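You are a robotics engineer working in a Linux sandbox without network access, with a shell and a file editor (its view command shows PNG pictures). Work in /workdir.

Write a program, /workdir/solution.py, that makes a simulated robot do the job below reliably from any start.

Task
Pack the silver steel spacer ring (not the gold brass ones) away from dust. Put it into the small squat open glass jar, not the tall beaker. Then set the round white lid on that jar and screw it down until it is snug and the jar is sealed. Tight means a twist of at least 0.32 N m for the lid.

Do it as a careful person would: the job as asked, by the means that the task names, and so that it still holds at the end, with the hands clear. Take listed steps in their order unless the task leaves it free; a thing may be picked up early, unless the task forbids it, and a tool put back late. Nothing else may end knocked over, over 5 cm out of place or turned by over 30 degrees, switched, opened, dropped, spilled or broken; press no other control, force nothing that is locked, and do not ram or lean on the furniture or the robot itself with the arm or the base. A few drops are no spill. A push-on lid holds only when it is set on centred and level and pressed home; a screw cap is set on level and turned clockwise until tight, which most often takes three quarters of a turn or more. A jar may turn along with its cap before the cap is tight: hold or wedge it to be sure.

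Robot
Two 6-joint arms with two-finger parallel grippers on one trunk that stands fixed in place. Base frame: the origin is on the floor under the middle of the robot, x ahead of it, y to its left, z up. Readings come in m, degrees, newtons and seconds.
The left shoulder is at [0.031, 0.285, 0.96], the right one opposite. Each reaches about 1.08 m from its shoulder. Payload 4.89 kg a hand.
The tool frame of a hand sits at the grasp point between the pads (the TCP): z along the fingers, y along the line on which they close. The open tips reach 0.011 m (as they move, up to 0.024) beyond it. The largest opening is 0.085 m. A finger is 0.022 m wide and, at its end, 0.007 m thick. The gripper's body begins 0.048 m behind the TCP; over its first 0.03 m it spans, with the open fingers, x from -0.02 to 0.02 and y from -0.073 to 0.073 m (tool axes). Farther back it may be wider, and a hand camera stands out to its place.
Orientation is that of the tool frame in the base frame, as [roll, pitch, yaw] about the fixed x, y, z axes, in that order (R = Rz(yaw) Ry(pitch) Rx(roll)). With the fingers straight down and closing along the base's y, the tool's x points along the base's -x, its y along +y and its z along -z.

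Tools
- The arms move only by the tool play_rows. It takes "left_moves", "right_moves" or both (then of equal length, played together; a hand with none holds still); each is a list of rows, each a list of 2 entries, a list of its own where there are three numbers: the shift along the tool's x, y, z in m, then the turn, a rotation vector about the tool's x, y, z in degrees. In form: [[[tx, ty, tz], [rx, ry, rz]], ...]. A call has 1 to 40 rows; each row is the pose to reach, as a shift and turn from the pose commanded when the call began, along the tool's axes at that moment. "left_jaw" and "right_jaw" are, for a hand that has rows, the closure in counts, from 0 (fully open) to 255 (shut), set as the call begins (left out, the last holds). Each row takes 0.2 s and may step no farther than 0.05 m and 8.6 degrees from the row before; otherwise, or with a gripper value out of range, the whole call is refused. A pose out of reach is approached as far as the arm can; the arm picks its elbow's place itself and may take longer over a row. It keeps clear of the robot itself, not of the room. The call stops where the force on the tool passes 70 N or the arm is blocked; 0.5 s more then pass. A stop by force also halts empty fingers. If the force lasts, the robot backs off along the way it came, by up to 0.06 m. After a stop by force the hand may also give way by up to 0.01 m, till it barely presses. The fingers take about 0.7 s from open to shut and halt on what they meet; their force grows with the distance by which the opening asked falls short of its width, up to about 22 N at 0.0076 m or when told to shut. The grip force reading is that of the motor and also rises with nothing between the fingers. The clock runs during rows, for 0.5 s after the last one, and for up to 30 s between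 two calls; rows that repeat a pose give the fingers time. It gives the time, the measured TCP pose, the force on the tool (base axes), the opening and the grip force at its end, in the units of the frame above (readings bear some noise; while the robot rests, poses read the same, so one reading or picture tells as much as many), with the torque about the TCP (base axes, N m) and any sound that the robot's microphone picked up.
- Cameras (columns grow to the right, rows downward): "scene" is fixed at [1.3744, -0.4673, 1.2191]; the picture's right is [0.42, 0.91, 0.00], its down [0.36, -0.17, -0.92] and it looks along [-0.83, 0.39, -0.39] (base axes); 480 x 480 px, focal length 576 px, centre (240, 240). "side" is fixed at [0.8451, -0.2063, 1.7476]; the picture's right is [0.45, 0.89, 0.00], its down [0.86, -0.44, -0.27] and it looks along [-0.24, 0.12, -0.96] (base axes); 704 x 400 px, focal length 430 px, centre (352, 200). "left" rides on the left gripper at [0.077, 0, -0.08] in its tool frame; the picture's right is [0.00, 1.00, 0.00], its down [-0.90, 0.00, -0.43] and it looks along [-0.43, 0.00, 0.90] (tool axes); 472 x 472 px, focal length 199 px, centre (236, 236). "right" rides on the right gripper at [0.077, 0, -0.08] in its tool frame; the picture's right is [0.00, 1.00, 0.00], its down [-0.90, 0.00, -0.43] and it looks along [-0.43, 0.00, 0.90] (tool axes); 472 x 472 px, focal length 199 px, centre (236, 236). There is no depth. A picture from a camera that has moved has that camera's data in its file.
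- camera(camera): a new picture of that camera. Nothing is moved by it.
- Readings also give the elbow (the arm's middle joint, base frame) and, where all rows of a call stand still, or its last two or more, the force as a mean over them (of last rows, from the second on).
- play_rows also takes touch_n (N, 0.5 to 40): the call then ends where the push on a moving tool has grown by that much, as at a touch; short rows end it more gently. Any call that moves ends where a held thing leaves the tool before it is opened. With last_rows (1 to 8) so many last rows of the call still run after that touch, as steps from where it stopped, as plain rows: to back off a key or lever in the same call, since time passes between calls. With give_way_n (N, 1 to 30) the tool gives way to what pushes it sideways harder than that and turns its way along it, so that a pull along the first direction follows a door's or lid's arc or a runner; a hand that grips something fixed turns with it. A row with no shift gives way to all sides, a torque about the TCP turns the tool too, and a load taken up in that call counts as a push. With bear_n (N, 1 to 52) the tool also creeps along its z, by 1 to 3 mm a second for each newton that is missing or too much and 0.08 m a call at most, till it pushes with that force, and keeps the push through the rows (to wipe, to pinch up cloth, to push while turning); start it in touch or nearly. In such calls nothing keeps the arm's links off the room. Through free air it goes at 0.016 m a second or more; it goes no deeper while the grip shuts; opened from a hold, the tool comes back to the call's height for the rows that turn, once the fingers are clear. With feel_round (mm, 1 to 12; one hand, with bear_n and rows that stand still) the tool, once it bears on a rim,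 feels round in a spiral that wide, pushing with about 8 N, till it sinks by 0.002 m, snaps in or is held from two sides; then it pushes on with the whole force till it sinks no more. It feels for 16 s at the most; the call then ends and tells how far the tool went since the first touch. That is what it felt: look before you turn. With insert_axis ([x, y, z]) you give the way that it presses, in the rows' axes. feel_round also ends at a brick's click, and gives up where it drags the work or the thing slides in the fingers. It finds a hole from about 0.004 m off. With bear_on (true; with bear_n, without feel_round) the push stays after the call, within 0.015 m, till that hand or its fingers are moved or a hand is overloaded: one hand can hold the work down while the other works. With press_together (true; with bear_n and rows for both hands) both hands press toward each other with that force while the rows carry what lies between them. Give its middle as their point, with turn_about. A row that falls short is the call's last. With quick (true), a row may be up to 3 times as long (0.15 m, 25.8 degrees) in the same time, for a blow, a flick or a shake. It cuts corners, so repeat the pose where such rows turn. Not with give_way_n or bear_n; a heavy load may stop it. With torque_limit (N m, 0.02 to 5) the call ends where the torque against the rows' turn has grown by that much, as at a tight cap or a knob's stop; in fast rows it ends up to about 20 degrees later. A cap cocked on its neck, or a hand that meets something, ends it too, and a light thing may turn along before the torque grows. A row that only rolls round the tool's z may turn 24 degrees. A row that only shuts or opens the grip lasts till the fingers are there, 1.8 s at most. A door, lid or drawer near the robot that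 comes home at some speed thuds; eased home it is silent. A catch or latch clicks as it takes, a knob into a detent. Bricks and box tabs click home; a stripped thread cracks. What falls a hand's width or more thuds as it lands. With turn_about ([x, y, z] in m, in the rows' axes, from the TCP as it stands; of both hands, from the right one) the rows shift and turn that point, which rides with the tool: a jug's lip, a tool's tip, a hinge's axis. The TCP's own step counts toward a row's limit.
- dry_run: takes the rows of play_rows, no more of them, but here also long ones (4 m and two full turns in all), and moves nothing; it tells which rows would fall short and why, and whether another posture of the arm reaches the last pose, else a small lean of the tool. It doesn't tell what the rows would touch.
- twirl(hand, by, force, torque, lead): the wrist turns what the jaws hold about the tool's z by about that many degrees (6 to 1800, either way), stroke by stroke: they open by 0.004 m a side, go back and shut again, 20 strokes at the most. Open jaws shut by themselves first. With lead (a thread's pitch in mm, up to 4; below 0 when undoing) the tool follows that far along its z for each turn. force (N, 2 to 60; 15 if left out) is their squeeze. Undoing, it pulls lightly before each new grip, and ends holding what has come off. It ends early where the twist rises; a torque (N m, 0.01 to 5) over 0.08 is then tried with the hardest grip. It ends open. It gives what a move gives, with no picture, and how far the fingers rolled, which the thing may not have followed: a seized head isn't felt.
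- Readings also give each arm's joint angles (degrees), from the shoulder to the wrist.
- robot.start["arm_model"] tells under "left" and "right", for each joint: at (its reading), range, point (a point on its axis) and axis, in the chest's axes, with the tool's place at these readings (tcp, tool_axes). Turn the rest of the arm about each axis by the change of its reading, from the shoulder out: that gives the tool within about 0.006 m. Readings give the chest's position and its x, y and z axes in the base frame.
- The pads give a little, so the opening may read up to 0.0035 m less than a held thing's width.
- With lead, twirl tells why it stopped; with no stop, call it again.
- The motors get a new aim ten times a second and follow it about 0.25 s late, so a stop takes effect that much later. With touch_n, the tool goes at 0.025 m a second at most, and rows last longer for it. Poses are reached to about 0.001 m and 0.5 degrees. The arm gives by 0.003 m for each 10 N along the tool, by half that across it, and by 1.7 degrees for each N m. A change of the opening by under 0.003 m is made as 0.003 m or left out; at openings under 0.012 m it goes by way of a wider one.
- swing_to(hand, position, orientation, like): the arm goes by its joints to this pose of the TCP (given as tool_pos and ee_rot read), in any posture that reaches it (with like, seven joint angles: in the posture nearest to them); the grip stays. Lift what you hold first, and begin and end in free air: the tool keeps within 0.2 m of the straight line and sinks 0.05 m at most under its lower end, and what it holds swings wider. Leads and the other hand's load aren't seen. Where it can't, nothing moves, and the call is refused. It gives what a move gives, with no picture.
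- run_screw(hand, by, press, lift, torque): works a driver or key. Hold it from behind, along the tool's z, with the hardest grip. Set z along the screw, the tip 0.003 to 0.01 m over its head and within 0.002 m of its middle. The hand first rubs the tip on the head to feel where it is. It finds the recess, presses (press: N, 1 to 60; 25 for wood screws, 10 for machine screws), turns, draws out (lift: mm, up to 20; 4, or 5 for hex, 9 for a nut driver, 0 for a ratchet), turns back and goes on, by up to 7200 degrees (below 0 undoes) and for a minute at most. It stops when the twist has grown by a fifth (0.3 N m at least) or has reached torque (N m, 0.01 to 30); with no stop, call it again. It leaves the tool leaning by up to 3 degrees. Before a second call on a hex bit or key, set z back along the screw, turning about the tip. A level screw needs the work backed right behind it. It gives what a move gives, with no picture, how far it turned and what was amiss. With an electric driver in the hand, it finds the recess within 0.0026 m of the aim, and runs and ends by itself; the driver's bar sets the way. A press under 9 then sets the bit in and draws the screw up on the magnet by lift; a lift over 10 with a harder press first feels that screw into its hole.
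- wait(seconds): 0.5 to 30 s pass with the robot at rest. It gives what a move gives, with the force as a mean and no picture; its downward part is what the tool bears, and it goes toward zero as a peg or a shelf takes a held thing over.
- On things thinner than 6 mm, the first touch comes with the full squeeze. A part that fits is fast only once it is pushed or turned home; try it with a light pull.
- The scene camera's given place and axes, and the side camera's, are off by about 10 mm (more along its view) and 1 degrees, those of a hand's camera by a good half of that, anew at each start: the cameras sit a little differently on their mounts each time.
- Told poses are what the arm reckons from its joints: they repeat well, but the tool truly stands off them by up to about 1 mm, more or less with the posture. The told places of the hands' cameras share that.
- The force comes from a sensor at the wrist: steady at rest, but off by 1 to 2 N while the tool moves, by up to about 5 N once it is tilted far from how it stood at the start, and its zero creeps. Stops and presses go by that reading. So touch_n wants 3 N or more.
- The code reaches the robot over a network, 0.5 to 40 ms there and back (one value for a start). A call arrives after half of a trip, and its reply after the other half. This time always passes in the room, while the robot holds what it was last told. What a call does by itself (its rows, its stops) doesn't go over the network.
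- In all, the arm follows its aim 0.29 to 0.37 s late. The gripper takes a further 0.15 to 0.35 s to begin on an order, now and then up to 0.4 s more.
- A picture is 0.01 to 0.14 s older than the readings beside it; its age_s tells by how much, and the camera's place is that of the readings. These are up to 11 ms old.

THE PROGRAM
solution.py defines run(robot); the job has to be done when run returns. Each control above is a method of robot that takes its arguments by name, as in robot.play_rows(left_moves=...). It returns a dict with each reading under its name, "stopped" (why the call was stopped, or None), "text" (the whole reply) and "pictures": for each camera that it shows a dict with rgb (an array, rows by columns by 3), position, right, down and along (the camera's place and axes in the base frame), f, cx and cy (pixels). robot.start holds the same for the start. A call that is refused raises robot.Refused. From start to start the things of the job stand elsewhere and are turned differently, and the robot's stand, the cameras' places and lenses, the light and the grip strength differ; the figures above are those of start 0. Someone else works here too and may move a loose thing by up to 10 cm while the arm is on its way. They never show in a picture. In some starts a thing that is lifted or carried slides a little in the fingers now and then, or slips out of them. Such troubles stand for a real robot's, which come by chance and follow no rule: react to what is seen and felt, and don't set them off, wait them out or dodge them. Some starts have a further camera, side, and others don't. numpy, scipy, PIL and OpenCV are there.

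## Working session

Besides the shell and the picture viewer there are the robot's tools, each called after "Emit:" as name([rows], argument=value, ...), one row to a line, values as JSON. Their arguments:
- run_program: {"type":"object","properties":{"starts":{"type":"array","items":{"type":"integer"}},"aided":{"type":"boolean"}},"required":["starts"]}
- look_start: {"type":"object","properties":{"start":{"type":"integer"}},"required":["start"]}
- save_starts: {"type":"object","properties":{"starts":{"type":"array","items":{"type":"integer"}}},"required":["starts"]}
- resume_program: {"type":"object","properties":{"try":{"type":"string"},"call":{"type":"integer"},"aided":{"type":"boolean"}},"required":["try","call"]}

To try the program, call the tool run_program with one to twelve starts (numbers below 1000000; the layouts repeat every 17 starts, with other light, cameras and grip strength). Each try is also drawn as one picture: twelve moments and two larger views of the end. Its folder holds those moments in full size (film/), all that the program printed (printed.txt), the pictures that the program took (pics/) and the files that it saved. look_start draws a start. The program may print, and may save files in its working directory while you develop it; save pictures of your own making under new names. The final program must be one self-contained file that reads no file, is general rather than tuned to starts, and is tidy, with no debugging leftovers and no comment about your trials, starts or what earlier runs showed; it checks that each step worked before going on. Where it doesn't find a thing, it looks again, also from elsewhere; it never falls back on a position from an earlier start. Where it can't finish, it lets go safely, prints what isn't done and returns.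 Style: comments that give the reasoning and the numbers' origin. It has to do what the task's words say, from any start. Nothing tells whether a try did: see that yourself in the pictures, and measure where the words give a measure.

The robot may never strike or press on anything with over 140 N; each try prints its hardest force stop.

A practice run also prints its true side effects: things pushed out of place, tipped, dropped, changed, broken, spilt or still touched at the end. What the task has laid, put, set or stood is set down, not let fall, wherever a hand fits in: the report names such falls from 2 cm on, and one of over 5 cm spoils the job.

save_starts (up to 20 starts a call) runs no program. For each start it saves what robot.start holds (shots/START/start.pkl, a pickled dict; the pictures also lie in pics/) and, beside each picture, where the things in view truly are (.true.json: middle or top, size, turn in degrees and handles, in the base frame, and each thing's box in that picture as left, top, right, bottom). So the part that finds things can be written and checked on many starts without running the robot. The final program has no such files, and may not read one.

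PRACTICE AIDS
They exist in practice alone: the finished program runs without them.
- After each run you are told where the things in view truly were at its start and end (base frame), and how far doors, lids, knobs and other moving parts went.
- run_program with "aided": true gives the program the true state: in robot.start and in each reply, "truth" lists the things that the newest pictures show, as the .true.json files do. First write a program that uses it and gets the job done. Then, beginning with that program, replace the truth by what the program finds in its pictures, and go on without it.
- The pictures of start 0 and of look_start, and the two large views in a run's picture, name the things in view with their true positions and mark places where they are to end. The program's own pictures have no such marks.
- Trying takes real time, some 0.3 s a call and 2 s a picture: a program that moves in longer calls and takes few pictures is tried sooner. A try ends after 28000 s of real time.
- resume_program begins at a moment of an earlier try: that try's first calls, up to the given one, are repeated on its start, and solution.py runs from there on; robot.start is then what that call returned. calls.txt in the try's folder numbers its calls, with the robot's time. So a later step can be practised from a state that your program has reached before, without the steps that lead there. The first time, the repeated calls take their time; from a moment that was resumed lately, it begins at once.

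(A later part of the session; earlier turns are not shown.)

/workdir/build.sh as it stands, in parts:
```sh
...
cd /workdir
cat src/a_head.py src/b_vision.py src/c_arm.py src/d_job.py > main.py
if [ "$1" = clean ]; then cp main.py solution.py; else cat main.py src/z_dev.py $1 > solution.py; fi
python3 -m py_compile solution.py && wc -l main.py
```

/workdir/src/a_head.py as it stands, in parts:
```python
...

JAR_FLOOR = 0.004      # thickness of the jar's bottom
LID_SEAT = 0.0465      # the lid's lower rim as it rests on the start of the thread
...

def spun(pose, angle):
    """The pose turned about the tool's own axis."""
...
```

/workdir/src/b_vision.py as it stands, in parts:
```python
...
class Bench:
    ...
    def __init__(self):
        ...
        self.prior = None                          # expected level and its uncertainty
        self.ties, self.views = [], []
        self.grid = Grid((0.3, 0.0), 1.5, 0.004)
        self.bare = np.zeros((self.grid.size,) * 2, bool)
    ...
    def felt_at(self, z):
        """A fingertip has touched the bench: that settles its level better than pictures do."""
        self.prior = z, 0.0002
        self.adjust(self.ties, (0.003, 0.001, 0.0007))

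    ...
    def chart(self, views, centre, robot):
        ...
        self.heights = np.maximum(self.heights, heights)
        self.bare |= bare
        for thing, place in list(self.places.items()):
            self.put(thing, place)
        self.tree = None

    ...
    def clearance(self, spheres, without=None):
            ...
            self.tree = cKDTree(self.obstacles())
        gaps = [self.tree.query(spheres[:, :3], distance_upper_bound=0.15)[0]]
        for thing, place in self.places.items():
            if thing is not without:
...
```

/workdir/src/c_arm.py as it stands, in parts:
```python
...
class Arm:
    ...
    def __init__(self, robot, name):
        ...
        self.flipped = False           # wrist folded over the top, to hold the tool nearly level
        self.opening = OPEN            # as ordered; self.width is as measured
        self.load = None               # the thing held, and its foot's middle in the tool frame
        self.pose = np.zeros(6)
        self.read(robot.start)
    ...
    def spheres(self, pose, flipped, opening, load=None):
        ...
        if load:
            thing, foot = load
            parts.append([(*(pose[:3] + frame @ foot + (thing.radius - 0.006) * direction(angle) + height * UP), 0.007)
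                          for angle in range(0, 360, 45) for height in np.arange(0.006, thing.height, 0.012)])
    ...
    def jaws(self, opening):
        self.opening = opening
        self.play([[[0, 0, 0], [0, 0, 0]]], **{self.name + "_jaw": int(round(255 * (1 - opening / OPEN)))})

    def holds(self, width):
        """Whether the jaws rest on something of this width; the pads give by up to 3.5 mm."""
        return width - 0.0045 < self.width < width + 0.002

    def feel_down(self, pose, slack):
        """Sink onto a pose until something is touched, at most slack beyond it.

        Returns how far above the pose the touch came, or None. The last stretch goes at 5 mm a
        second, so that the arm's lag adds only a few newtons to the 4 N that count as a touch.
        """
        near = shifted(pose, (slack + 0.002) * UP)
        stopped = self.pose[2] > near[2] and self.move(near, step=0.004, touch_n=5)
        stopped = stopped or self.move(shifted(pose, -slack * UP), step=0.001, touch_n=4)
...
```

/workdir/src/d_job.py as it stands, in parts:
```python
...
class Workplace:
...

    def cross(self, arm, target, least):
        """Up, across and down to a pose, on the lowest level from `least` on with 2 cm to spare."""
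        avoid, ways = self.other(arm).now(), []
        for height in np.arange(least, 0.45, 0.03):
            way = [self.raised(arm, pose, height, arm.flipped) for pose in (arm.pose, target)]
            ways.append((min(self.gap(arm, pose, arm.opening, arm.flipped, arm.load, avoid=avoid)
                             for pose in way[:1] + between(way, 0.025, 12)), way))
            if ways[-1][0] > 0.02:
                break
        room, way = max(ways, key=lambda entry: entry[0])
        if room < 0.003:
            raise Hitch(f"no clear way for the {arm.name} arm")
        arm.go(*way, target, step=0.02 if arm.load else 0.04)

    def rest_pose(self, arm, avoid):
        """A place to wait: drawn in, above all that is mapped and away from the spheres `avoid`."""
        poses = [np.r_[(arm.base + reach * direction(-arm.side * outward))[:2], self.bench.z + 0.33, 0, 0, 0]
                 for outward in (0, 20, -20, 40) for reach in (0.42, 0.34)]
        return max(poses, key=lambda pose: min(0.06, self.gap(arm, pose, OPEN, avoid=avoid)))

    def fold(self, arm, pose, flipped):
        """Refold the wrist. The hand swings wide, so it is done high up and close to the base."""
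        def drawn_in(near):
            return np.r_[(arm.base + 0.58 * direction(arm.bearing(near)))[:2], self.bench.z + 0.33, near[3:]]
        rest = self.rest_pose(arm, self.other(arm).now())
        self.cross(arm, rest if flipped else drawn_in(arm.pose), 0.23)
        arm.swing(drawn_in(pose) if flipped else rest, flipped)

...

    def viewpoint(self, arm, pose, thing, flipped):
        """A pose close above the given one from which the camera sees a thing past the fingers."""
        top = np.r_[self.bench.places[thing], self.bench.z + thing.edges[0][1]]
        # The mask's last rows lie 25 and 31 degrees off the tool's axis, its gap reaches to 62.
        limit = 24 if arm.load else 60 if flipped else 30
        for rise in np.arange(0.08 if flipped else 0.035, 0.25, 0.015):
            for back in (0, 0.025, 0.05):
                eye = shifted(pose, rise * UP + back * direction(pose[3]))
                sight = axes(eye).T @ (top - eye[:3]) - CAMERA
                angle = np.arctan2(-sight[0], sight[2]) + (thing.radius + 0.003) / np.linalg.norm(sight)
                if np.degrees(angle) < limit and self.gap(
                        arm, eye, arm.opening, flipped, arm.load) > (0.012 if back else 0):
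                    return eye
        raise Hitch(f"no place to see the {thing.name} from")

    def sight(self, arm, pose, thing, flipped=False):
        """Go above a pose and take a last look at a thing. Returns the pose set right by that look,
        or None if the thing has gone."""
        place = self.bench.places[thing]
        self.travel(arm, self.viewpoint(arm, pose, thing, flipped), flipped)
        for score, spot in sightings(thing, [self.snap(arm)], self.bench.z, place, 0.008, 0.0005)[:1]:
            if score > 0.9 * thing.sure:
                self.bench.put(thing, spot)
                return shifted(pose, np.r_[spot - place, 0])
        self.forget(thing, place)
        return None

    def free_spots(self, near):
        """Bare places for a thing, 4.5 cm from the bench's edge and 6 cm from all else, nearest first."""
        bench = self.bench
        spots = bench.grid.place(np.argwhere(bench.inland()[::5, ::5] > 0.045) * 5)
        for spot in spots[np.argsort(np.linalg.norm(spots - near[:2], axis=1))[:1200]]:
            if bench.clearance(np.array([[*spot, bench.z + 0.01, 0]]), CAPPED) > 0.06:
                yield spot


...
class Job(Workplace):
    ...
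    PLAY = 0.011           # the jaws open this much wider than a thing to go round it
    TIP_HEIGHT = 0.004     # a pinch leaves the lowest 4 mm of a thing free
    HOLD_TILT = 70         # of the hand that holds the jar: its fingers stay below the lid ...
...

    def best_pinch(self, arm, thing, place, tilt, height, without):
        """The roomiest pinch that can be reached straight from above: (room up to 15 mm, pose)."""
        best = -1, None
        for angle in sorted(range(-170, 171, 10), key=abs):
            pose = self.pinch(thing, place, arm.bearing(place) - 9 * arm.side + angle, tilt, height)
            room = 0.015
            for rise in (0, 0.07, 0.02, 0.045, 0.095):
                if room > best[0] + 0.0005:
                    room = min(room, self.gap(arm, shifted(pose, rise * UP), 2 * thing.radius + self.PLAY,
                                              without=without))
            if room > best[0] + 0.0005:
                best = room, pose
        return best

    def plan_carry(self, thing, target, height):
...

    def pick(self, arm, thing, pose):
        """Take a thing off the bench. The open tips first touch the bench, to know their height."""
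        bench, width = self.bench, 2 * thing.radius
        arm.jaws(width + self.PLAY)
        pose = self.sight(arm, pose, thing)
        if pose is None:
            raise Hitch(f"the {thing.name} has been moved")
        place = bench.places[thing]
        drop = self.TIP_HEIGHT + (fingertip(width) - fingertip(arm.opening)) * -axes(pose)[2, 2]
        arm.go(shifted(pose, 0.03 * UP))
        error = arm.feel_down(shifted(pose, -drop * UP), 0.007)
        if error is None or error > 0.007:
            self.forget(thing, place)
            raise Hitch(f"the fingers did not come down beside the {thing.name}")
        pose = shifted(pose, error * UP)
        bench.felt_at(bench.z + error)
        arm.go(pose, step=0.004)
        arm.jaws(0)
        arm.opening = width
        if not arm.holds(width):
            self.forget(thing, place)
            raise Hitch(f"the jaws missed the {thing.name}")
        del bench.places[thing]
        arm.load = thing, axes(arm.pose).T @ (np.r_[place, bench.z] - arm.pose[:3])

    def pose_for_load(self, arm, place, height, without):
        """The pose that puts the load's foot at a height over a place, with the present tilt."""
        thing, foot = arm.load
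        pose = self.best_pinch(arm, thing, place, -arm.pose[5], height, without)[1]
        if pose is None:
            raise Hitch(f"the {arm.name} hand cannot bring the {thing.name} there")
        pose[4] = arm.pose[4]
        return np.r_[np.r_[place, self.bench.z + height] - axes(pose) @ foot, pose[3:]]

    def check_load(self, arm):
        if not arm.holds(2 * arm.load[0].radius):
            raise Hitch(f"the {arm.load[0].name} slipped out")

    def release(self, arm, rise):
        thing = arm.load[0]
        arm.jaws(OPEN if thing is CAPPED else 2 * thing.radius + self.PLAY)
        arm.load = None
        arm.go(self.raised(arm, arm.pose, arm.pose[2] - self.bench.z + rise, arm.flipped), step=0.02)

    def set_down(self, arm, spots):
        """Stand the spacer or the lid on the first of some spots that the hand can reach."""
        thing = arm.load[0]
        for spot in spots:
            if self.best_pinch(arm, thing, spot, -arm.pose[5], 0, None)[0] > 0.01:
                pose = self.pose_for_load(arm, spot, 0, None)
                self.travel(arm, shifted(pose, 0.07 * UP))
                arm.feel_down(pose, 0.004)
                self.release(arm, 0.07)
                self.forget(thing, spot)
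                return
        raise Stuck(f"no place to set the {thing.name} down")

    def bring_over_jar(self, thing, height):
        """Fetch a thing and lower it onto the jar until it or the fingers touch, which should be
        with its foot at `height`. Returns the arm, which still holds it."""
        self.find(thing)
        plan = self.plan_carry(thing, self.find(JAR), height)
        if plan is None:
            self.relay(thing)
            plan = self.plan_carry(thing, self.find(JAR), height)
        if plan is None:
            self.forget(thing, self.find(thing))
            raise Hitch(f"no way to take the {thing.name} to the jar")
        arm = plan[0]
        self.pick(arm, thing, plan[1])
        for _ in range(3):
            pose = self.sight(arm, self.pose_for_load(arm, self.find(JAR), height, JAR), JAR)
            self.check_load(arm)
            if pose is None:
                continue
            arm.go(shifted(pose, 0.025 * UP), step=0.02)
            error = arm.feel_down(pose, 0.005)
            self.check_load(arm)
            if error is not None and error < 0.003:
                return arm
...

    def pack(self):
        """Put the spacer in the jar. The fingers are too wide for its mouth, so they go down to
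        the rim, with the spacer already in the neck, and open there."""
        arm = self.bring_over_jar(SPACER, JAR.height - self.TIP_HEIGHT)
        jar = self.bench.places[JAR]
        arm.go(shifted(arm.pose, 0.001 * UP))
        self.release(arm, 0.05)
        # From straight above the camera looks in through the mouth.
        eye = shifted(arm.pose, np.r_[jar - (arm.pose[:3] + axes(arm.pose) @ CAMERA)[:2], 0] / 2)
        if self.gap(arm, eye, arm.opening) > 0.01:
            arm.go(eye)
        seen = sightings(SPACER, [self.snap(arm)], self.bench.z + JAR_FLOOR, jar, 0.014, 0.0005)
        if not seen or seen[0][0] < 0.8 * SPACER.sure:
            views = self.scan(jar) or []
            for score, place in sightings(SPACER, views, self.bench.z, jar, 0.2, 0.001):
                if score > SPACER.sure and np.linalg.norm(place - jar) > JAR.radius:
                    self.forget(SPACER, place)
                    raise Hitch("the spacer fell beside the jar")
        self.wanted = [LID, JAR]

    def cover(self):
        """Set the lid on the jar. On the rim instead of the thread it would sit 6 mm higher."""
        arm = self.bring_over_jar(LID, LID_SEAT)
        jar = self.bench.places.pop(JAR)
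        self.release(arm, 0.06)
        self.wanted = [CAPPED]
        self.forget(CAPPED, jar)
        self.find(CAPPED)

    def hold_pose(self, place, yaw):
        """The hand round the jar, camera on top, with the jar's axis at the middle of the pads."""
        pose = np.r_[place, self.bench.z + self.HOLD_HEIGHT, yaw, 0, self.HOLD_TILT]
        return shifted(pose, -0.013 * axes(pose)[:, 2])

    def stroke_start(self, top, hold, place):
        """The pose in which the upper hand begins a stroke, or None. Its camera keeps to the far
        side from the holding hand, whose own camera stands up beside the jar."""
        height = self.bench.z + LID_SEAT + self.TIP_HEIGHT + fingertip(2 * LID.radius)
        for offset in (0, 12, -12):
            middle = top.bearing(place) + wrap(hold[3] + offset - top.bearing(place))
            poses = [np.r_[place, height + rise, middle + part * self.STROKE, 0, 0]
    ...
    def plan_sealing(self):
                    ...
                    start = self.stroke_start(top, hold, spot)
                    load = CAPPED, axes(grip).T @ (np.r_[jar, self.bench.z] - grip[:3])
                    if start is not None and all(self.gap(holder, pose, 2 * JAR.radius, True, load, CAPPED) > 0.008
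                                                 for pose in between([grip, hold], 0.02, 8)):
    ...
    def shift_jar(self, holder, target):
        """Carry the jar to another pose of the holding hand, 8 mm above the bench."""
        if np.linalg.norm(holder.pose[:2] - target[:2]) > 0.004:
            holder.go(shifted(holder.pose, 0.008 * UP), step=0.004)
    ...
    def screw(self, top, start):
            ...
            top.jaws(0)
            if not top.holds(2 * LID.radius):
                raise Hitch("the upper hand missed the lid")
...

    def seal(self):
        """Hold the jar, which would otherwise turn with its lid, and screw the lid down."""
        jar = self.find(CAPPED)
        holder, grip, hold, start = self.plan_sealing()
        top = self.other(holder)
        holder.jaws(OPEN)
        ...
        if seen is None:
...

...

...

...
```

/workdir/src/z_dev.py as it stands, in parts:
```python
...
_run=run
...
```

View /workdir/v/a.png

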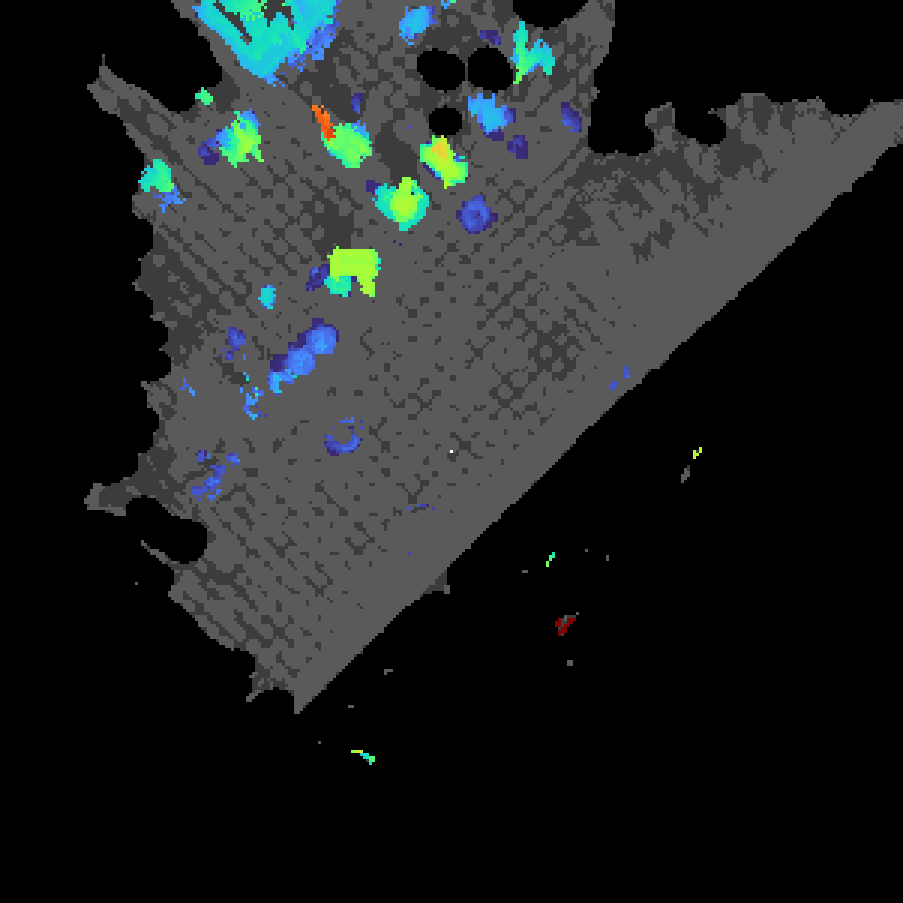

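```bash
cd /workdir && cat > t6.py <<'EOF'
from dv import *
j,V=loadrun('runs/011_start8'); b=j.bench; P=np.array((.961,.631)); b.put(SPACER,P); arm=j.arms[0]
n,l=cv2.connectedComponents((b.inland()>0).astype(np.uint8)); k=np.bincount(l.ravel())[1:].argmax()+1; b.heights[l!=k]=0; b.tree=None
for cant in(0,6,-6,12,-12):
  print('cant',cant)
  for tilt in(10,20,30,40):
    row=[]
    for yaw in range(20,121,10):
        pose=j.pinch(SPACER,P,yaw,tilt)
        f0=axes(pose); pose[4]=cant; pose[:3]+=(f0-axes(pose))@[0,0,0.023]; pose[2]+=0.002
        g=[j.gap(arm,shifted(pose,r*UP),0.036,without=SPACER) for r in(0,.02,.045,.07,.095)]
        row.append('  X%d '%g.index(-1) if -1 in g else '%5.1f'%(min(g)*1000))
    print(tilt,*row)
EOF
python3 t6.py
```

```text
cant 0
10 -15.3 -15.1 -14.9 -12.5  -8.1  -9.4   X4    X1    X0    X0    X0 
20 -15.4 -14.1 -11.9  -8.5  -3.9  -7.8  -9.9   X4    X0    X0    X0 
30 -15.6 -12.0  -8.0  -3.4  -3.1  -2.8  -8.9  -8.8   X0    X0    X0 
40 -11.1  -9.9  -3.4  -2.3  -2.8  -2.9  -3.2  -9.8   X0    X0    X0 
cant 6
10 -14.9 -14.9 -12.4   X4    X1    X0    X0    X0    X0    X0    X0 
20 -13.8 -11.6  -9.3  -6.2  -6.5  -9.7   X0    X0    X0    X0    X0 
30 -13.0  -8.7  -5.6  -3.0  -2.7  -5.9 -10.4   X0    X0    X0    X0 
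40 -11.2  -4.5  -3.4  -2.8  -1.4  -2.7  -6.9   X0    X0    X0    X0 
cant -6
10 -16.7 -15.9 -15.1 -15.1 -10.8  -5.2  -5.6  -7.2  -3.1  -0.7   X3 
20 -14.5 -14.6 -15.0 -11.5  -5.3  -3.2  -6.1  -8.0  -9.0   X3    X0 
30 -15.0 -14.0 -10.5  -5.1  -3.3  -2.1  -4.7  -8.4  -9.8   X0    X0 
40 -10.1 -10.2  -7.0  -2.6  -2.6  -2.3   0.2  -5.8  -9.3   X0    X0 
cant 12
10 -14.5 -12.6   X3    X0    X0    X0    X0    X0    X0    X0    X0 
20 -10.9 -11.6  -8.4  -5.6   X4    X0    X0    X0    X0    X0    X0 
30  -9.9  -5.8  -4.2  -2.5  -2.5  -8.4   X0    X0    X0    X0    X0 
40  -7.0  -3.2  -2.8  -2.9  -1.5  -4.1   X0    X0    X0    X0    X0 
cant -12
10 -17.6 -18.2 -16.0 -14.6 -13.8  -6.1  -1.2  -1.8  -1.0   2.2   3.4
20 -17.6 -14.3 -12.4 -11.7  -8.0  -3.5  -1.0  -2.7  -5.6  -4.8  -2.5
30 -15.8 -11.7 -10.3  -9.1  -3.2  -2.9  -0.7  -2.2  -7.1  -9.2   X0 
40 -11.4 -10.9 -10.7  -2.9  -3.2  -1.4   0.1  -1.4  -7.4 -10.5   X0 
```

```bash
cd /workdir && cat > t6.py <<'EOF'
from dv import *
for d,P in(('runs/011_start5',(.588,-.1)),('runs/011_start8',(.961,.631))):
    j,V=loadrun(d); b=j.bench; P=np.array(P)
    i,k=b.grid.index(P)
    for a in range(i+16,i-17,-1):
        print(''.join(('O' if (a,c)==(i,k) else ('o' if b.bare[a,c] else '#') if b.heights[a,c]>0.04 else '+' if b.heights[a,c]>0 else '.' if b.bare[a,c] else ' ') for c in range(k+24,k-25,-1)))
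    print()
EOF
python3 t6.py
```

```text
 .... ...........  ............oooooooooo+.......
 ..... ..... ....  ..... ......oooooooo..........
...... ....  ..... ...............o..............
............ ....................................
............ .............................. .....
............ .............................. .....
............  ...  ...... .....++++++.....  .....
......   ..        .....  .....++++++++...   ... 
............ .................+++++++++.... .....
............ .................+++++++++.... .....
............ .................+++++++++..........
............ ..................+++++++..... .....
............  ... ............++++++++ ...   ....
 .... ............ ..............+++.+. .     .  
..................  .....................  ......
................................o..+....   ......
........................O....o.ooooooo.    .....+
.....+oo+...................ooooooooo# #  #.....+
.....+oooo+++...............oooooooooo####o.....+
+++..oooooo+++++..  ........oooooooooo##### ....+
+++.oooooooo++++.. ..........oooo#o#o######  ...+
+++oooooooooo+++............oooooo#o## #### #...+
...oo#oo#oooo...............oooooooo### ## #o...+
+..oo##oooooooo.............ooooooo##o####   ...+
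oo.oooo##ooooooo............ooooooooo.##o#   ...+
ooo.oo##ooooooooo.......  ..oooooooooo#ooo..    .
oooooooo#ooooooo. ....... ..ooooooooo#oo.oo.  . .
oooo..ooooo#ooooo...........oooooooooooooo#  ....
ooooo...oooooooooo..........ooooooooo.oooo##.....
ooooo...oooooooooo...........ooooooo#ooooo#......
ooooo..oooooooooo............ooooooo oooo. ......
#ooo.ooooooooooo. ...... .....  .oo....o.   .... 
....oooooooooooo.  ..... ..... ..........   .... 

...     .....   .....oooooooooooooooo..   .......
...     .... .........ooooooooooooooo..........++
        ...  ..........oooooooooooooo..........++
             ...........oooooooooooo...........++
             .....  ......ooooooooo.............+
             .....   .......oooooo.......... ....
 .           ...............oooo.................
...             ............ooo..................
...          .  ....... .......  ........  ......
...         ..  ........................   ......
..          .............................. ......
            ..............+.................... .
      .     ................+...............   ..
       #    ...... .................  ......   ..
      #####o#ooooooo................   .....    .
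.   . #####oooooooooo...................... .....
..  o#####ooooooooooo...O................. ..... 
..  .oo###oooooooooooo..................   ......
.....o#####ooooooooooo........... ......  ...... 
..+++oo#ooooooooooooo................... . ......
+++++ooooooooooooooooo...........................
+++++oooooooooooooooo...............   ..... ....
+++++oooooooooooooooo.......................   ..
++++oooooooo++oooooo.............................
+++ooooooooo++ooooo..............................
+++ooooooooo...ooooo....................   ......
++..oooooooo....oooo....................   ......
.....ooooooo...ooooo....................   ......
.....oooooo+....oooo.............................
........+oo+......oo......... ...................
...........................  ......   .......  ..
................... .......  ......   .......  ..
 ........................... ...... .............
```

```bash
cd /workdir && echo 0 > cnt.txt && cat > probe1.py <<'EOF'

def run(robot):
    import pickle
    k=int(open('/workdir/cnt.txt').read()); open('/workdir/cnt.txt','w').write(str(k+1))
    st=pickle.load(open('/workdir/shots/1/start.pkl','rb'))
    s=dict(st); s.update(robot.start); robot.start=s
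    R=_Rob(robot); arm=Arm(R,'left'); arm.pose[3]=-7; arm.read(s)
    def tr():
        r=R.camera(camera='side'); return _ts()[33:]
    base=np.r_[0.8865,0.1732,0.8345,-7.47,0,-30]
    d=[(-2.5,0),(0,3),(0,-3),(3,0)][k%4]
    p=shifted(base,np.r_[d,0]/1000)
    arm.go(shifted(p,0.010*UP),step=0.004); print(tr())
    stop=arm.move(shifted(p,-0.004*UP),step=0.001,touch_n=4)
    print(d,'touch',(arm.pose[:3]-base[:3])*1000,tr())
    r=R.play_rows(left_moves=[[[0,0,0],[0,0,0]]]*3,bear_n=5,feel_round=4,insert_axis=list(axes(arm.pose).T@-UP)); arm.read(r)
    print(r['stopped']); print((arm.pose[:3]-base[:3])*1000,tr())
EOF
./build.sh probe1.py
```

```text
1177 main.py
```

Emit:
resume_program(try="011_start1", call=137, aided=true)

```text
start 1: the program ran to its end; ended at 273 s after 6 calls; force stops 0; side effects: crystal jar/cap is still touched; picture: runs/014_start1/film.png
truly, at the start (base frame, m): steel spacer middle [0.81, 0.083, 0.765], turned 175.0 degrees; crystal jar middle [0.895, 0.172, 0.786], turned -150.0 degrees; upper mirror knob middle [1.067, -0.182, 0.862], turned to 0.0 degrees (shut 0.0, open 120.0); lid middle [0.95, -0.02, 0.766], turned -90.0 degrees
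truly, at the end (base frame, m): steel spacer middle [0.895, 0.171, 0.769], turned -134.0 degrees; crystal jar middle [0.895, 0.17, 0.786], turned -151.0 degrees; lid middle [0.892, 0.171, 0.819], turned -81.0 degrees; thumbscrew middle [1.058, 0.183, 0.775], turned -90.0 degrees; thumbscrew middle [1.058, 0.137, 0.775], turned -90.0 degrees; screw tray middle [1.07, 0.15, 0.771], turned -90.0 degrees; thumbscrew middle [1.082, 0.16, 0.775], turned -90.0 degrees; thumbscrew middle [1.082, 0.114, 0.775], turned -90.0 degrees; long optical post middle [1.06, 0.03, 0.803], turned -90.0 degrees; short optical post middle [1.06, -0.01, 0.791], turned -90.0 degrees; lab beaker middle [1.085, 0.34, 0.807], turned -90.0 degrees; post rack middle [1.06, -0.03, 0.773], turned -90.0 degrees; wiping sponge middle [1.16, 0.185, 0.776]; freshly glued glass cube middle [1.14, 0.07, 0.775], turned -105.0 degrees; freshly glued mirror middle [1.15, 0.0, 0.768], turned -80.0 degrees; acrylic cleaner dish middle [1.171, 0.313, 0.772], turned -90.0 degrees
truly, parts that move: upper mirror knob turns from 0 (shut) to 120 (open) degrees: 0 at the start, 0 to 0 on the way, 0 at the end
jar [0.895 0.172 0.786] y-150 t0 lid [0.892 0.172 0.823] y-80 t0
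(-2.5, 0) touch [-2.1  0.4  6.8] jar [0.895 0.171 0.787] y-150 t0 lid [0.893 0.172 0.82 ] y-80 t0
None
[-2.5 -0.8  6. ] jar [0.895 0.17  0.786] y-151 t0 lid [0.892 0.171 0.819] y-81 t1
```

```bash
cd /workdir && cat > t7.py <<'EOF'
from dv import *
j,V=loadrun('runs/011_start1'); b=j.bench
ims=[]
for v in V:
    e=v.e
    if e['tag']=='sight':
        ims.append(v.rgb[:,:,::-1].copy())
        if e['load'] and e['load'][0]=='lid' and e['t']<260:
            foot=e['pose'][:3]+axes(e['pose'])@e['load'][1]
            print('expected',foot,e['T']['lid']['centre'],e['T']['crystal jar']['centre'])
            print(sightings(JAR,[v],b.z,np.array([.895,.172]),0.008,0.0005))
            v.mask[:400]=1; v.covers=lambda g,z: np.ones((g.size,g.size),bool)
            for dz in(-0.002,-0.001,0,0.001,0.002): print(dz,sightings(LID,[v],foot[2]+dz,foot[:2],0.008,0.0005))
            im=ims[-1]
            for r,h in LID.edges:
                for a in range(0,360,15):
                    u=v.project(foot+r*direction(a)+h*UP); cv2.circle(im,tuple(np.rint(u).astype(int)),0,(0,0,255))
print(len(ims))
cv2.imwrite('v/a.png',np.hstack([cv2.resize(i[140:400,106:366],None,fx=2,fy=2,interpolation=cv2.INTER_CUBIC) for i in ims[1:4]]))
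EOF
python3 t7.py
```

```text
expected [0.9187 0.1702 0.8407] [0.92, 0.17, 0.848] [0.895, 0.172, 0.786]
[(0.5364657640457153, array([0.8949, 0.1739]))]
-0.002 [(0.35127878189086914, array([0.925, 0.17 ]))]
-0.001 [(0.3926681876182556, array([0.9226, 0.1706]))]
0 [(0.44356828927993774, array([0.9199, 0.1709]))]
0.001 [(0.46054211258888245, array([0.9181, 0.1711]))]
0.002 [(0.4449504017829895, array([0.9158, 0.1721]))]
6
```

View /workdir/v/a.png

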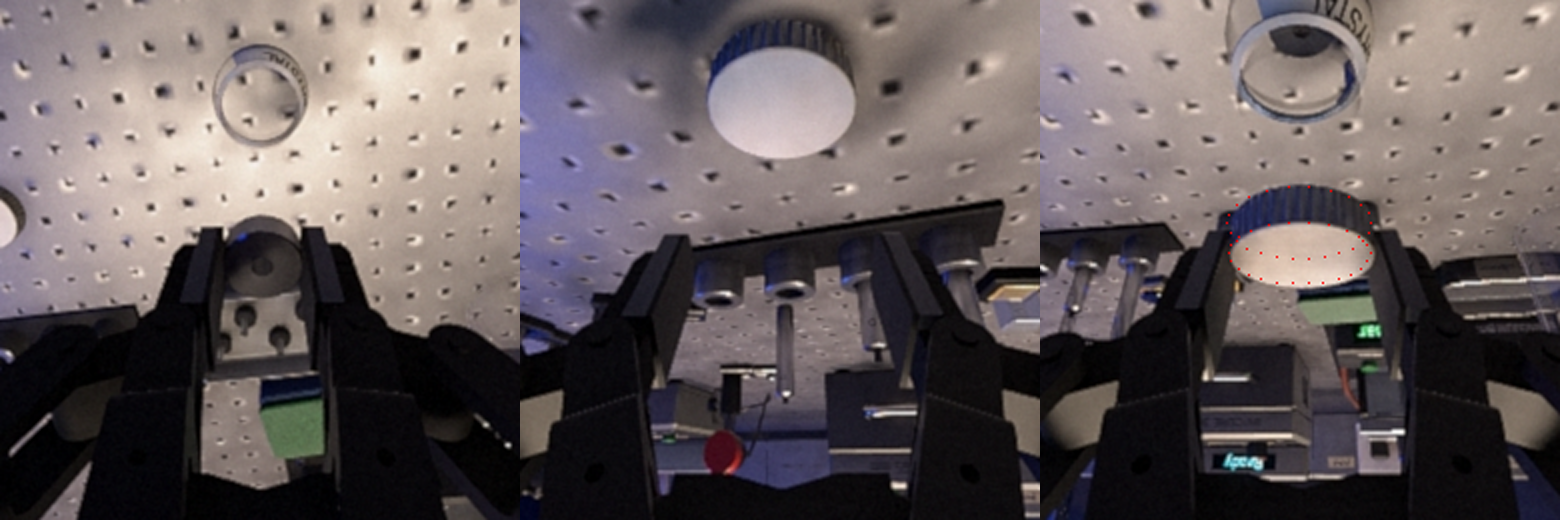

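```bash
cd /workdir && df -h . | tail -1 && python3 - <<'EOF'
import re
def sub(f,a,b,n=1):
    s=open(f).read(); assert s.count(a)>=1,(f,a); assert n==0 or s.count(a)==n,(f,a,s.count(a)); open(f,'w').write(s.replace(a,b))
A,B,C,D='src/a_head.py','src/b_vision.py','src/c_arm.py','src/d_job.py'
sub(A,'''JAR_FLOOR =''','''# A thing in a hand: the middle of its foot in the tool frame, and the tilt that keeps it level.
Load = namedtuple("Load", "thing foot tilt")

JAR_FLOOR =''')
sub(A,'''def spun(''','''def above(pose, rise):
    """The pose `rise` higher on its line of approach: plumb for 15 mm, then along the fingers."""
    along = axes(pose)[:, 2]
    slope = along / along[2] if along[2] < -0.6 else UP          # a level hand rises plumb
    return shifted(pose, min(rise, 0.015) * UP + max(rise - 0.015, 0) * slope)


def spun(''')
sub(B,'''        self.bare |= bare
        for thing''','''        self.bare |= bare
        islands = cv2.connectedComponents((self.inland() > 0).astype(np.uint8))[1]
        self.heights[islands != 1 + np.bincount(islands.ravel(), minlength=2)[1:].argmax()] = 0
        for thing''')
sub(B,'''        gaps = [self.tree.query(spheres[:, :3], distance_upper_bound=0.15)[0]]
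''','''        # The map is a cell too fat, and mounts are slimmer at the foot than they look from above.
        slim = np.where(spheres[:, 2] < self.z + 0.03, 0.003, 0)
        gaps = [self.tree.query(spheres[:, :3], distance_upper_bound=0.15)[0] + slim]
''')
sub(C,'''        self.opening = OPEN            # as ordered; self.width is as measured
        self.load = None               # the thing held, and its foot's middle in the tool frame
''','''        self.opening = OPEN            # where the jaws came to rest; self.width is the newest reading
        self.shut = False
        self.load = None
''')
sub(C,'''            thing, foot = load
''','''            thing, foot, _ = load
''')
sub(C,'''        self.opening = opening
        self.play([[[0, 0, 0], [0, 0, 0]]], **{self.name + "_jaw": int(round(255 * (1 - opening / OPEN)))})

    def holds(self, width):
        """Whether the jaws rest on something of this width; the pads give by up to 3.5 mm."""
        return width - 0.0045 < self.width < width + 0.002
''','''        self.play([[[0, 0, 0], [0, 0, 0]]], **{self.name + "_jaw": int(round(255 * (1 - opening / OPEN)))})
        self.opening, self.shut = opening or self.width, opening == 0

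    def holds(self, thing):
        """Whether the jaws rest on something as wide as this thing; the pads give by up to 3.5 mm."""
        return -0.0045 < self.width - 2 * thing.radius < 0.002

    def take_up(self, thing, foot, tilt):
        """Note that the jaws hold a thing whose foot is at this point; they have centred it."""
        self.load = Load(thing, axes(self.pose).T @ (foot - self.pose[:3]) * (1, 0, 1), tilt)

    def foot(self):
        return self.pose[:3] + axes(self.pose) @ self.load.foot
''')
s=open(D).read()
def func(name,new):
    global s
    m=re.search(r'    def %s\(self.*?(?=\n    def |\n\n\n)'%name,s,re.S); assert m,name
    tail='\n' if s[m.end():].startswith('\n    def') else ''
    s=s[:m.start()]+new.strip('\n')+tail+s[m.end():]
func('raised','''
    def drawn_in(self, arm, pose):
        """The pose, moved toward the arm's base as far as it takes to be in reach (15 cm at most)."""
        for _ in range(30):
            if arm.posture(pose, arm.flipped):
                break
            pose = shifted(pose, -0.005 * direction(arm.bearing(pose)))
        return pose
''')
func('cross','''
    def cross(self, arm, target, least):
        """Up, across and down to a pose, on the lowest level from `least` on with 2 cm to spare.

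        Nothing in the map overhangs, so going straight up or down is as clear as its lower end.
        """
        avoid, ways = self.other(arm).now(), []
        for level in self.bench.z + np.arange(least, 0.45, 0.03):
            corners = [shifted(pose, max(0, level - pose[2]) * UP) for pose in (arm.pose, target)]
            wish = between([arm.pose, *corners, target], 0.025, 8)
            way = [self.drawn_in(arm, pose) for pose in wish]
            ways.append((min(self.gap(arm, pose, arm.opening, arm.flipped, arm.load, avoid=avoid)
                             for pose, plumb in zip(way, wish) if pose is not plumb or pose[2] > level - 1e-6), way))
            if ways[-1][0] > 0.02:
                break
        room, way = max(ways, key=lambda entry: entry[0])
        if room < 0.002:
            raise Hitch(f"no clear way for the {arm.name} arm")
        arm.go(*way)
''')
s=s.replace("def drawn_in(near):","def close_in(near):").replace("else drawn_in(arm.pose)","else close_in(arm.pose)").replace("arm.swing(drawn_in(pose)","arm.swing(close_in(pose)")
func('viewpoint','''
    def viewpoint(self, arm, pose, thing, flipped):
        """A pose above the given one from which the camera has a clear view of a thing, or None.

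        A view is the more exact the nearer and the steeper it is.
        """
        top = np.r_[self.bench.places[thing], self.bench.z + thing.edges[0][1]]
        # The mask's last rows lie 25 and 31 degrees off the tool's axis, its gap reaches to 62.
        limit = 24 if arm.load else 60 if arm.opening == OPEN else 30
        avoid, choices = self.other(arm).now() if self.other(arm).load else None, []
        for rise in np.arange(0.08 if flipped else 0.035, 0.25, 0.015):
            for back in (0, 0.025, 0.05, 0.075):
                eye = shifted(above(pose, rise), back * direction(pose[3]))
                ray = top - eye[:3] - axes(eye) @ CAMERA
                length, (aside, _, ahead) = np.linalg.norm(ray), axes(eye).T @ ray
                if np.degrees(np.arctan2(-aside, ahead) + (thing.radius + 0.003) / length) < limit:
                    choices.append((length ** 3 / ray[2] ** 2 + back / 2, rise, eye, ray))
        for _, rise, eye, ray in sorted(choices, key=lambda choice: choice[0]):
            cone = np.array([[*(top - part * ray), 0.004 + 0.6 * thing.radius * (1 - part)]
                             for part in np.linspace(0.05, 0.9, 40)])
            room = [self.gap(arm, place, arm.opening, flipped, arm.load, avoid=avoid)
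                    for place in (eye, above(pose, rise))]
            if self.bench.clearance(cone, thing) > 0 and room[0] > 0.008 and room[1] > 0:
                return eye
        return None
''')
func('sight','''
    def sight(self, arm, pose, thing, flipped=False):
        """Go above a pose, with a last look at the thing there. Returns the pose as that look
        corrects it, or None if the thing has gone."""
        place, eye = self.bench.places[thing], self.viewpoint(arm, pose, thing, flipped)
        self.travel(arm, above(pose, 0.08) if eye is None else eye, flipped)
        if eye is not None:
            seen = sightings(thing, [self.snap(arm)], self.bench.z, place, 0.008, 0.0005)
            if not seen or seen[0][0] < 0.85 * thing.sure:
                self.forget(thing, place)
                return None
            self.bench.put(thing, seen[0][1])
            pose = shifted(pose, np.r_[seen[0][1] - place, 0])
            arm.go(above(pose, eye[2] - pose[2]), step=0.02)
        return pose

    def back_off(self, arm, rise):
        """Leave along the line of approach."""
        arm.go(*(self.drawn_in(arm, above(arm.pose, part)) for part in (0.015, rise / 2, rise)), step=0.02)
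''')
s=s.replace('''    TIP_HEIGHT = 0.004     # a pinch leaves the lowest 4 mm of a thing free''','''    TIP_HEIGHT = 0.003     # a pinch leaves the lowest 3 mm of a thing free''')
func('best_pinch','''
    def best_pinch(self, arm, thing, place, tilt, height, without):
        """The pinch with most room along its line of approach: (room up to 15 mm, pose)."""
        best = -1, None
        for angle in sorted(range(-165, 166, 5), key=abs):
            pose = self.pinch(thing, place, arm.bearing(place) - 9 * arm.side + angle, tilt, height)
            room = 0.015
            for rise in (0, 0.08, 0.015, 0.035, 0.055):
                if room > best[0] + 0.0005:
                    room = min(room, self.gap(arm, above(pose, rise), 2 * thing.radius + self.PLAY, without=without))
            if room > best[0] + 0.0005:
                best = room, pose
        return best
''')
func('pick','''
    def pick(self, arm, thing, pose):
        """Take a thing off the bench. The open tips first touch the bench, to know their height."""
        bench, width = self.bench, 2 * thing.radius
        arm.jaws(width + self.PLAY)
        pose = self.sight(arm, pose, thing)
        if pose is None:
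            raise Hitch(f"the {thing.name} has been moved")
        place, slack = bench.places[thing], 0.0025 if bench.felt else 0.007
        drop = self.TIP_HEIGHT + (fingertip(width) - fingertip(arm.opening)) * -axes(pose)[2, 2]
        blocked = arm.move(above(pose, 0.015), step=0.005, touch_n=5)
        error = None if blocked else arm.feel_down(shifted(pose, -drop * UP), slack)
        if error is None or error > slack:
            self.forget(thing, place)
            raise Hitch(f"the fingers did not come down beside the {thing.name}")
        bench.felt_at(bench.z + error)
        arm.go(shifted(pose, error * UP), step=0.004)
        arm.jaws(0)
        if not arm.holds(thing):
            self.forget(thing, place)
            raise Hitch(f"the jaws missed the {thing.name}")
        del bench.places[thing]
        arm.take_up(thing, np.r_[place, bench.z], -pose[5])
        self.back_off(arm, 0.08)
''')
func('pose_for_load','''
    def pose_for_load(self, arm, place, height, without):
        """The pose that stands the load level at a height over a place."""
        thing, foot, tilt = arm.load
        pose = self.best_pinch(arm, thing, place, tilt, height, without)[1]
        if pose is None:
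            raise Hitch(f"the {arm.name} hand cannot bring the {thing.name} there")
        return np.r_[np.r_[place, self.bench.z + height] - axes(pose) @ foot, pose[3:]]
''')
func('check_load','''
    def check_load(self, arm):
        if not arm.holds(arm.load.thing):
            raise Hitch(f"the {arm.load.thing.name} slipped out")
''')
func('release','''
    def release(self, arm, rise):
        arm.jaws(OPEN if arm.flipped else 2 * arm.load.thing.radius + self.PLAY)
        arm.load = None
        self.back_off(arm, rise)
''')
func('set_down','''
    def set_down(self, arm, spots):
        """Stand the spacer or the lid on the first of some spots that the hand can reach."""
        thing, _, tilt = arm.load
        for spot in spots:
            if self.best_pinch(arm, thing, spot, tilt, 0, None)[0] > 0.01:
                pose = self.pose_for_load(arm, spot, 0, None)
                self.travel(arm, above(pose, 0.07))
                if not arm.move(above(pose, 0.015), step=0.005, touch_n=5):
                    arm.feel_down(pose, 0.004)
                self.forget(thing, spot)
                self.release(arm, 0.07)
                return
        raise Stuck(f"no place to set the {thing.name} down")
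''')
func('bring_over_jar','''
    def bring_over_jar(self, thing, height):
        """Fetch a thing and hold it 15 mm above the pose that puts its foot at a height on the
        jar's axis. Returns the arm and that pose."""
        self.find(thing)
        plan = self.plan_carry(thing, self.find(JAR), height)
        if plan is None:
            self.relay(thing)
            plan = self.plan_carry(thing, self.find(JAR), height)
        if plan is None:
            self.forget(thing, self.find(thing))
            raise Hitch(f"no way to take the {thing.name} to the jar")
        arm = plan[0]
        self.pick(arm, thing, plan[1])
        for _ in range(3):
            pose = self.sight(arm, self.pose_for_load(arm, self.find(JAR), height, JAR), JAR)
            self.check_load(arm)
            if pose is not None:
                arm.go(above(pose, 0.015), step=0.005, touch_n=5)
                return arm, pose
        raise Hitch("the jar is not where it was seen")
''')
func('pack','''
    def pack(self):
        """Put the spacer in the jar. The fingers are too wide for its mouth, so they go down to
        the rim, with the spacer already in the neck, and open there."""
        if np.linalg.norm(self.find(SPACER) - self.find(JAR)) > JAR.radius:
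            arm, pose = self.bring_over_jar(SPACER, JAR.height - self.TIP_HEIGHT)
            jar, error = self.bench.places[JAR], arm.feel_down(pose, 0.006)
            self.check_load(arm)
            if error is None or error > 0.002:
                self.back_off(arm, 0.04)
                self.forget(JAR, jar)
                raise Hitch("the spacer did not enter the jar's mouth")
            arm.go(shifted(arm.pose, 0.001 * UP))
            self.release(arm, 0.05)
            # From nearly straight above, the camera looks in through the mouth.
            eye = shifted(arm.pose, np.r_[jar - (arm.pose[:3] + axes(arm.pose) @ CAMERA)[:2], 0] / 2)
            if self.gap(arm, eye, arm.opening) > 0.01:
                arm.go(eye)
            seen = sightings(SPACER, [self.snap(arm)], self.bench.z + JAR_FLOOR, jar, 0.014, 0.0005)
            if not seen or seen[0][0] < 0.8 * SPACER.sure:
                self.forget(SPACER, jar)
                raise Hitch("the spacer is not seen in the jar")
        self.bench.places.pop(SPACER, None)
        self.wanted = [LID, JAR]

    def seat(self, arm, pose):
        """Lower the lid until it rests on the thread; False if it stays on the rim, 6 mm higher.

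        It has only about a millimetre of play. Rubbed over the rim it would drag the light jar
        along, so it hops over a honeycomb of points, farthest along the pads, where the jaws have
        not centred it.
        """
        comb = [0.0012 * (i + j / 2) + 0.00104j * j for i in range(-6, 7) for j in range(-3, 4)]
        first = None
        for hop in sorted(comb, key=lambda hop: np.hypot(hop.real, 1.4 * hop.imag))[:40]:
            spot = shifted(pose, abs(hop) * direction(pose[3] + np.angle(hop, deg=True)))
            if first is not None:
                arm.go(shifted(arm.pose, 0.002 * UP), shifted(spot, (first + 0.002) * UP))
            error = arm.feel_down(spot, 0.007)
            self.check_load(arm)
            if error is None:
                return False
            first = error if first is None else first
            if error < max(0.004, first - 0.004):
                return True
        return False
''')
func('cover','''
    def cover(self):
        """Set the lid on the jar, and see that it stays there."""
        arm, pose = self.bring_over_jar(LID, LID_SEAT)
        if not self.seat(arm, pose):
            self.back_off(arm, 0.04)
            self.forget(JAR, self.bench.places[JAR])
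            raise Hitch("the lid did not settle on the jar")
        jar = self.bench.places.pop(JAR)
        self.release(arm, 0.06)
        self.wanted = [CAPPED]
        self.bench.put(CAPPED, jar)
        arm.jaws(OPEN)
        self.sight(arm, pose, CAPPED)
        self.find(CAPPED)
''')
s=s.replace('''load = CAPPED, axes(grip).T @ (np.r_[jar, self.bench.z] - grip[:3])
                    if start''','''load = Load(CAPPED, axes(grip).T @ (np.r_[jar, self.bench.z] - grip[:3]), -self.HOLD_TILT)
                    if start''')
s=s.replace("top.holds(2 * LID.radius)","top.holds(LID)")
func('seal','''
    def seal(self):
        """Hold the jar, which would otherwise turn with its lid, and screw the lid down."""
        bench = self.bench
        self.find(CAPPED)
        holder, grip, hold, start = self.plan_sealing()
        top = self.other(holder)
        holder.jaws(OPEN)
        grip = self.sight(holder, grip, CAPPED, flipped=True)
        if grip is None:
            raise Hitch("the jar has been moved")
        jar = bench.places[CAPPED]
        blocked = holder.move(grip, step=0.005, touch_n=6)
        if not blocked:
            holder.jaws(0)
        if blocked or not holder.holds(CAPPED):
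            self.forget(CAPPED, jar)
            raise Hitch("the holding hand missed the jar")
        del bench.places[CAPPED]
        holder.take_up(CAPPED, np.r_[jar, bench.z], -self.HOLD_TILT)
        self.jar_home = grip
        self.shift_jar(holder, hold)

        top.jaws(OPEN)
        bench.put(CAPPED, holder.foot()[:2])
        start = self.sight(top, np.r_[holder.foot()[:2], start[2:]], CAPPED)
        bench.places.pop(CAPPED, None)
        if start is None:
            raise Hitch("the lid is not seen on the jar")
        top.jaws(2 * LID.radius + self.PLAY)
        top.go(start, step=0.005, touch_n=5)
        turned, peak = self.screw(top, start)
        self.let_go()
        if peak < 1.15 * TIGHT:
            raise Hitch(f"the lid took only {peak:.2f} N m")
        print(f"The spacer is in the jar; the lid was turned {turned:.0f} degrees, to {peak:.2f} N m.")
''')
func('let_go','''
    def let_go(self):
        """Leave both hands empty and lifted; whatever they still hold is set down first."""
        for arm in sorted(self.arms, key=lambda arm: arm.load is not None):
            if arm.load and not arm.holds(arm.load.thing):
                self.forget(arm.load.thing, arm.foot())
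                arm.load = None
            if arm.load is None:
                if arm.shut:
                    arm.jaws(OPEN if arm.flipped else min(OPEN, max(arm.width, 0.02) + self.PLAY))
                if arm.pose[2] < self.bench.z + 0.1:
                    self.back_off(arm, self.bench.z + 0.13 - arm.pose[2])
            elif arm.load.thing is CAPPED:
                self.park(self.other(arm), np.r_[arm.now(), arm.spheres(self.jar_home, True, OPEN)])
                self.shift_jar(arm, self.jar_home)
                self.bench.put(CAPPED, arm.foot()[:2])
                self.release(arm, 0.09)
            else:
                self.set_down(arm, self.free_spots(arm.pose))
''')
s=s.replace("if np.linalg.norm(holder.pose[:2] - target[:2]) > 0.004:","if np.linalg.norm(holder.pose[:2] - target[:2]) > 0.012:")
open(D,'w').write(s)
sub(B,'''        self.prior = z, 0.0002
''','''        self.prior, self.felt = (z, 0.0002), True
''')
sub(B,'''        self.ties, self.views = [], []
''','''        self.felt = False
        self.ties, self.views = [], []
''')
Z='src/z_dev.py'
sub(Z,"r=getattr(s.r,n)(**k); _truth(r)","r=getattr(s.r,n)(**k); _truth(r); _S['n']=_S.get('n',0)+1")
sub(Z,"_hook(Job,'screw',lambda s,a,r:r)","_hook(Job,'screw',lambda s,a,r:r)\n_hook(Job,'seat',lambda s,a,r:r)")
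sub(Z,"_run=run\n",'''class _Pk(_pk.Pickler):
    def persistent_id(s,o):
        if isinstance(o,Thing): return ('T',o.name)
        if isinstance(o,_Rob): return ('R',)
        if isinstance(o,type) and o.__name__ in('Job','Arm','Bench','View','Grid','Load'): return ('C',o.__name__)
class _Up(_pk.Unpickler):
    def persistent_load(s,k): return _S['rob'] if k[0]=='R' else globals()[k[1]] if k[0]=='C' else [t for t in(SPACER,LID,JAR,CAPPED) if t.name==k[1]][0]
def _gs(v): return {**{k:x for k,x in v.__dict__.items() if k not in('grey','texture')},'rgb':cv2.imencode('.png',v.rgb)[1],'mask':cv2.imencode('.png',v.mask)[1]}
def _ss(v,d):
    v.__dict__.update(d); v.rgb=cv2.imdecode(v.rgb,1); v.mask=cv2.imdecode(v.mask,0); v.grey=np.log(v.rgb.astype(np.float32).mean(2)+12); v.texture=band(v.grey,0.7,2.5)
View.__getstate__=_gs; View.__setstate__=_ss
_in=Job.insist
def _insist(s,step):
    _S['k']=_S.get('k',0)+1
    if _S['k']>1 and not _S.get('res'):
        s.bench.tree=None; _Pk(open('state%d_call%d.pkl'%(_S['k'],_S['n']),'wb')).dump(s)
    return _in(s,step)
Job.insist=_insist
_run=run
def _resume(path,steps):
    def f(rob):
        _S['rob']=rob; _S['res']=1; job=_S['job']=_Up(open(path,'rb')).load()
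        try:
            for n in steps: job.insist(getattr(job,n))
        except (Hitch,Stuck,rob.Refused) as t: print('Stopped',t)
        job.withdraw()
    return f
''')
EOF
./build.sh
```

```text
/dev/vda        252G  2.9G   79G   4% /
1249 main.py
```

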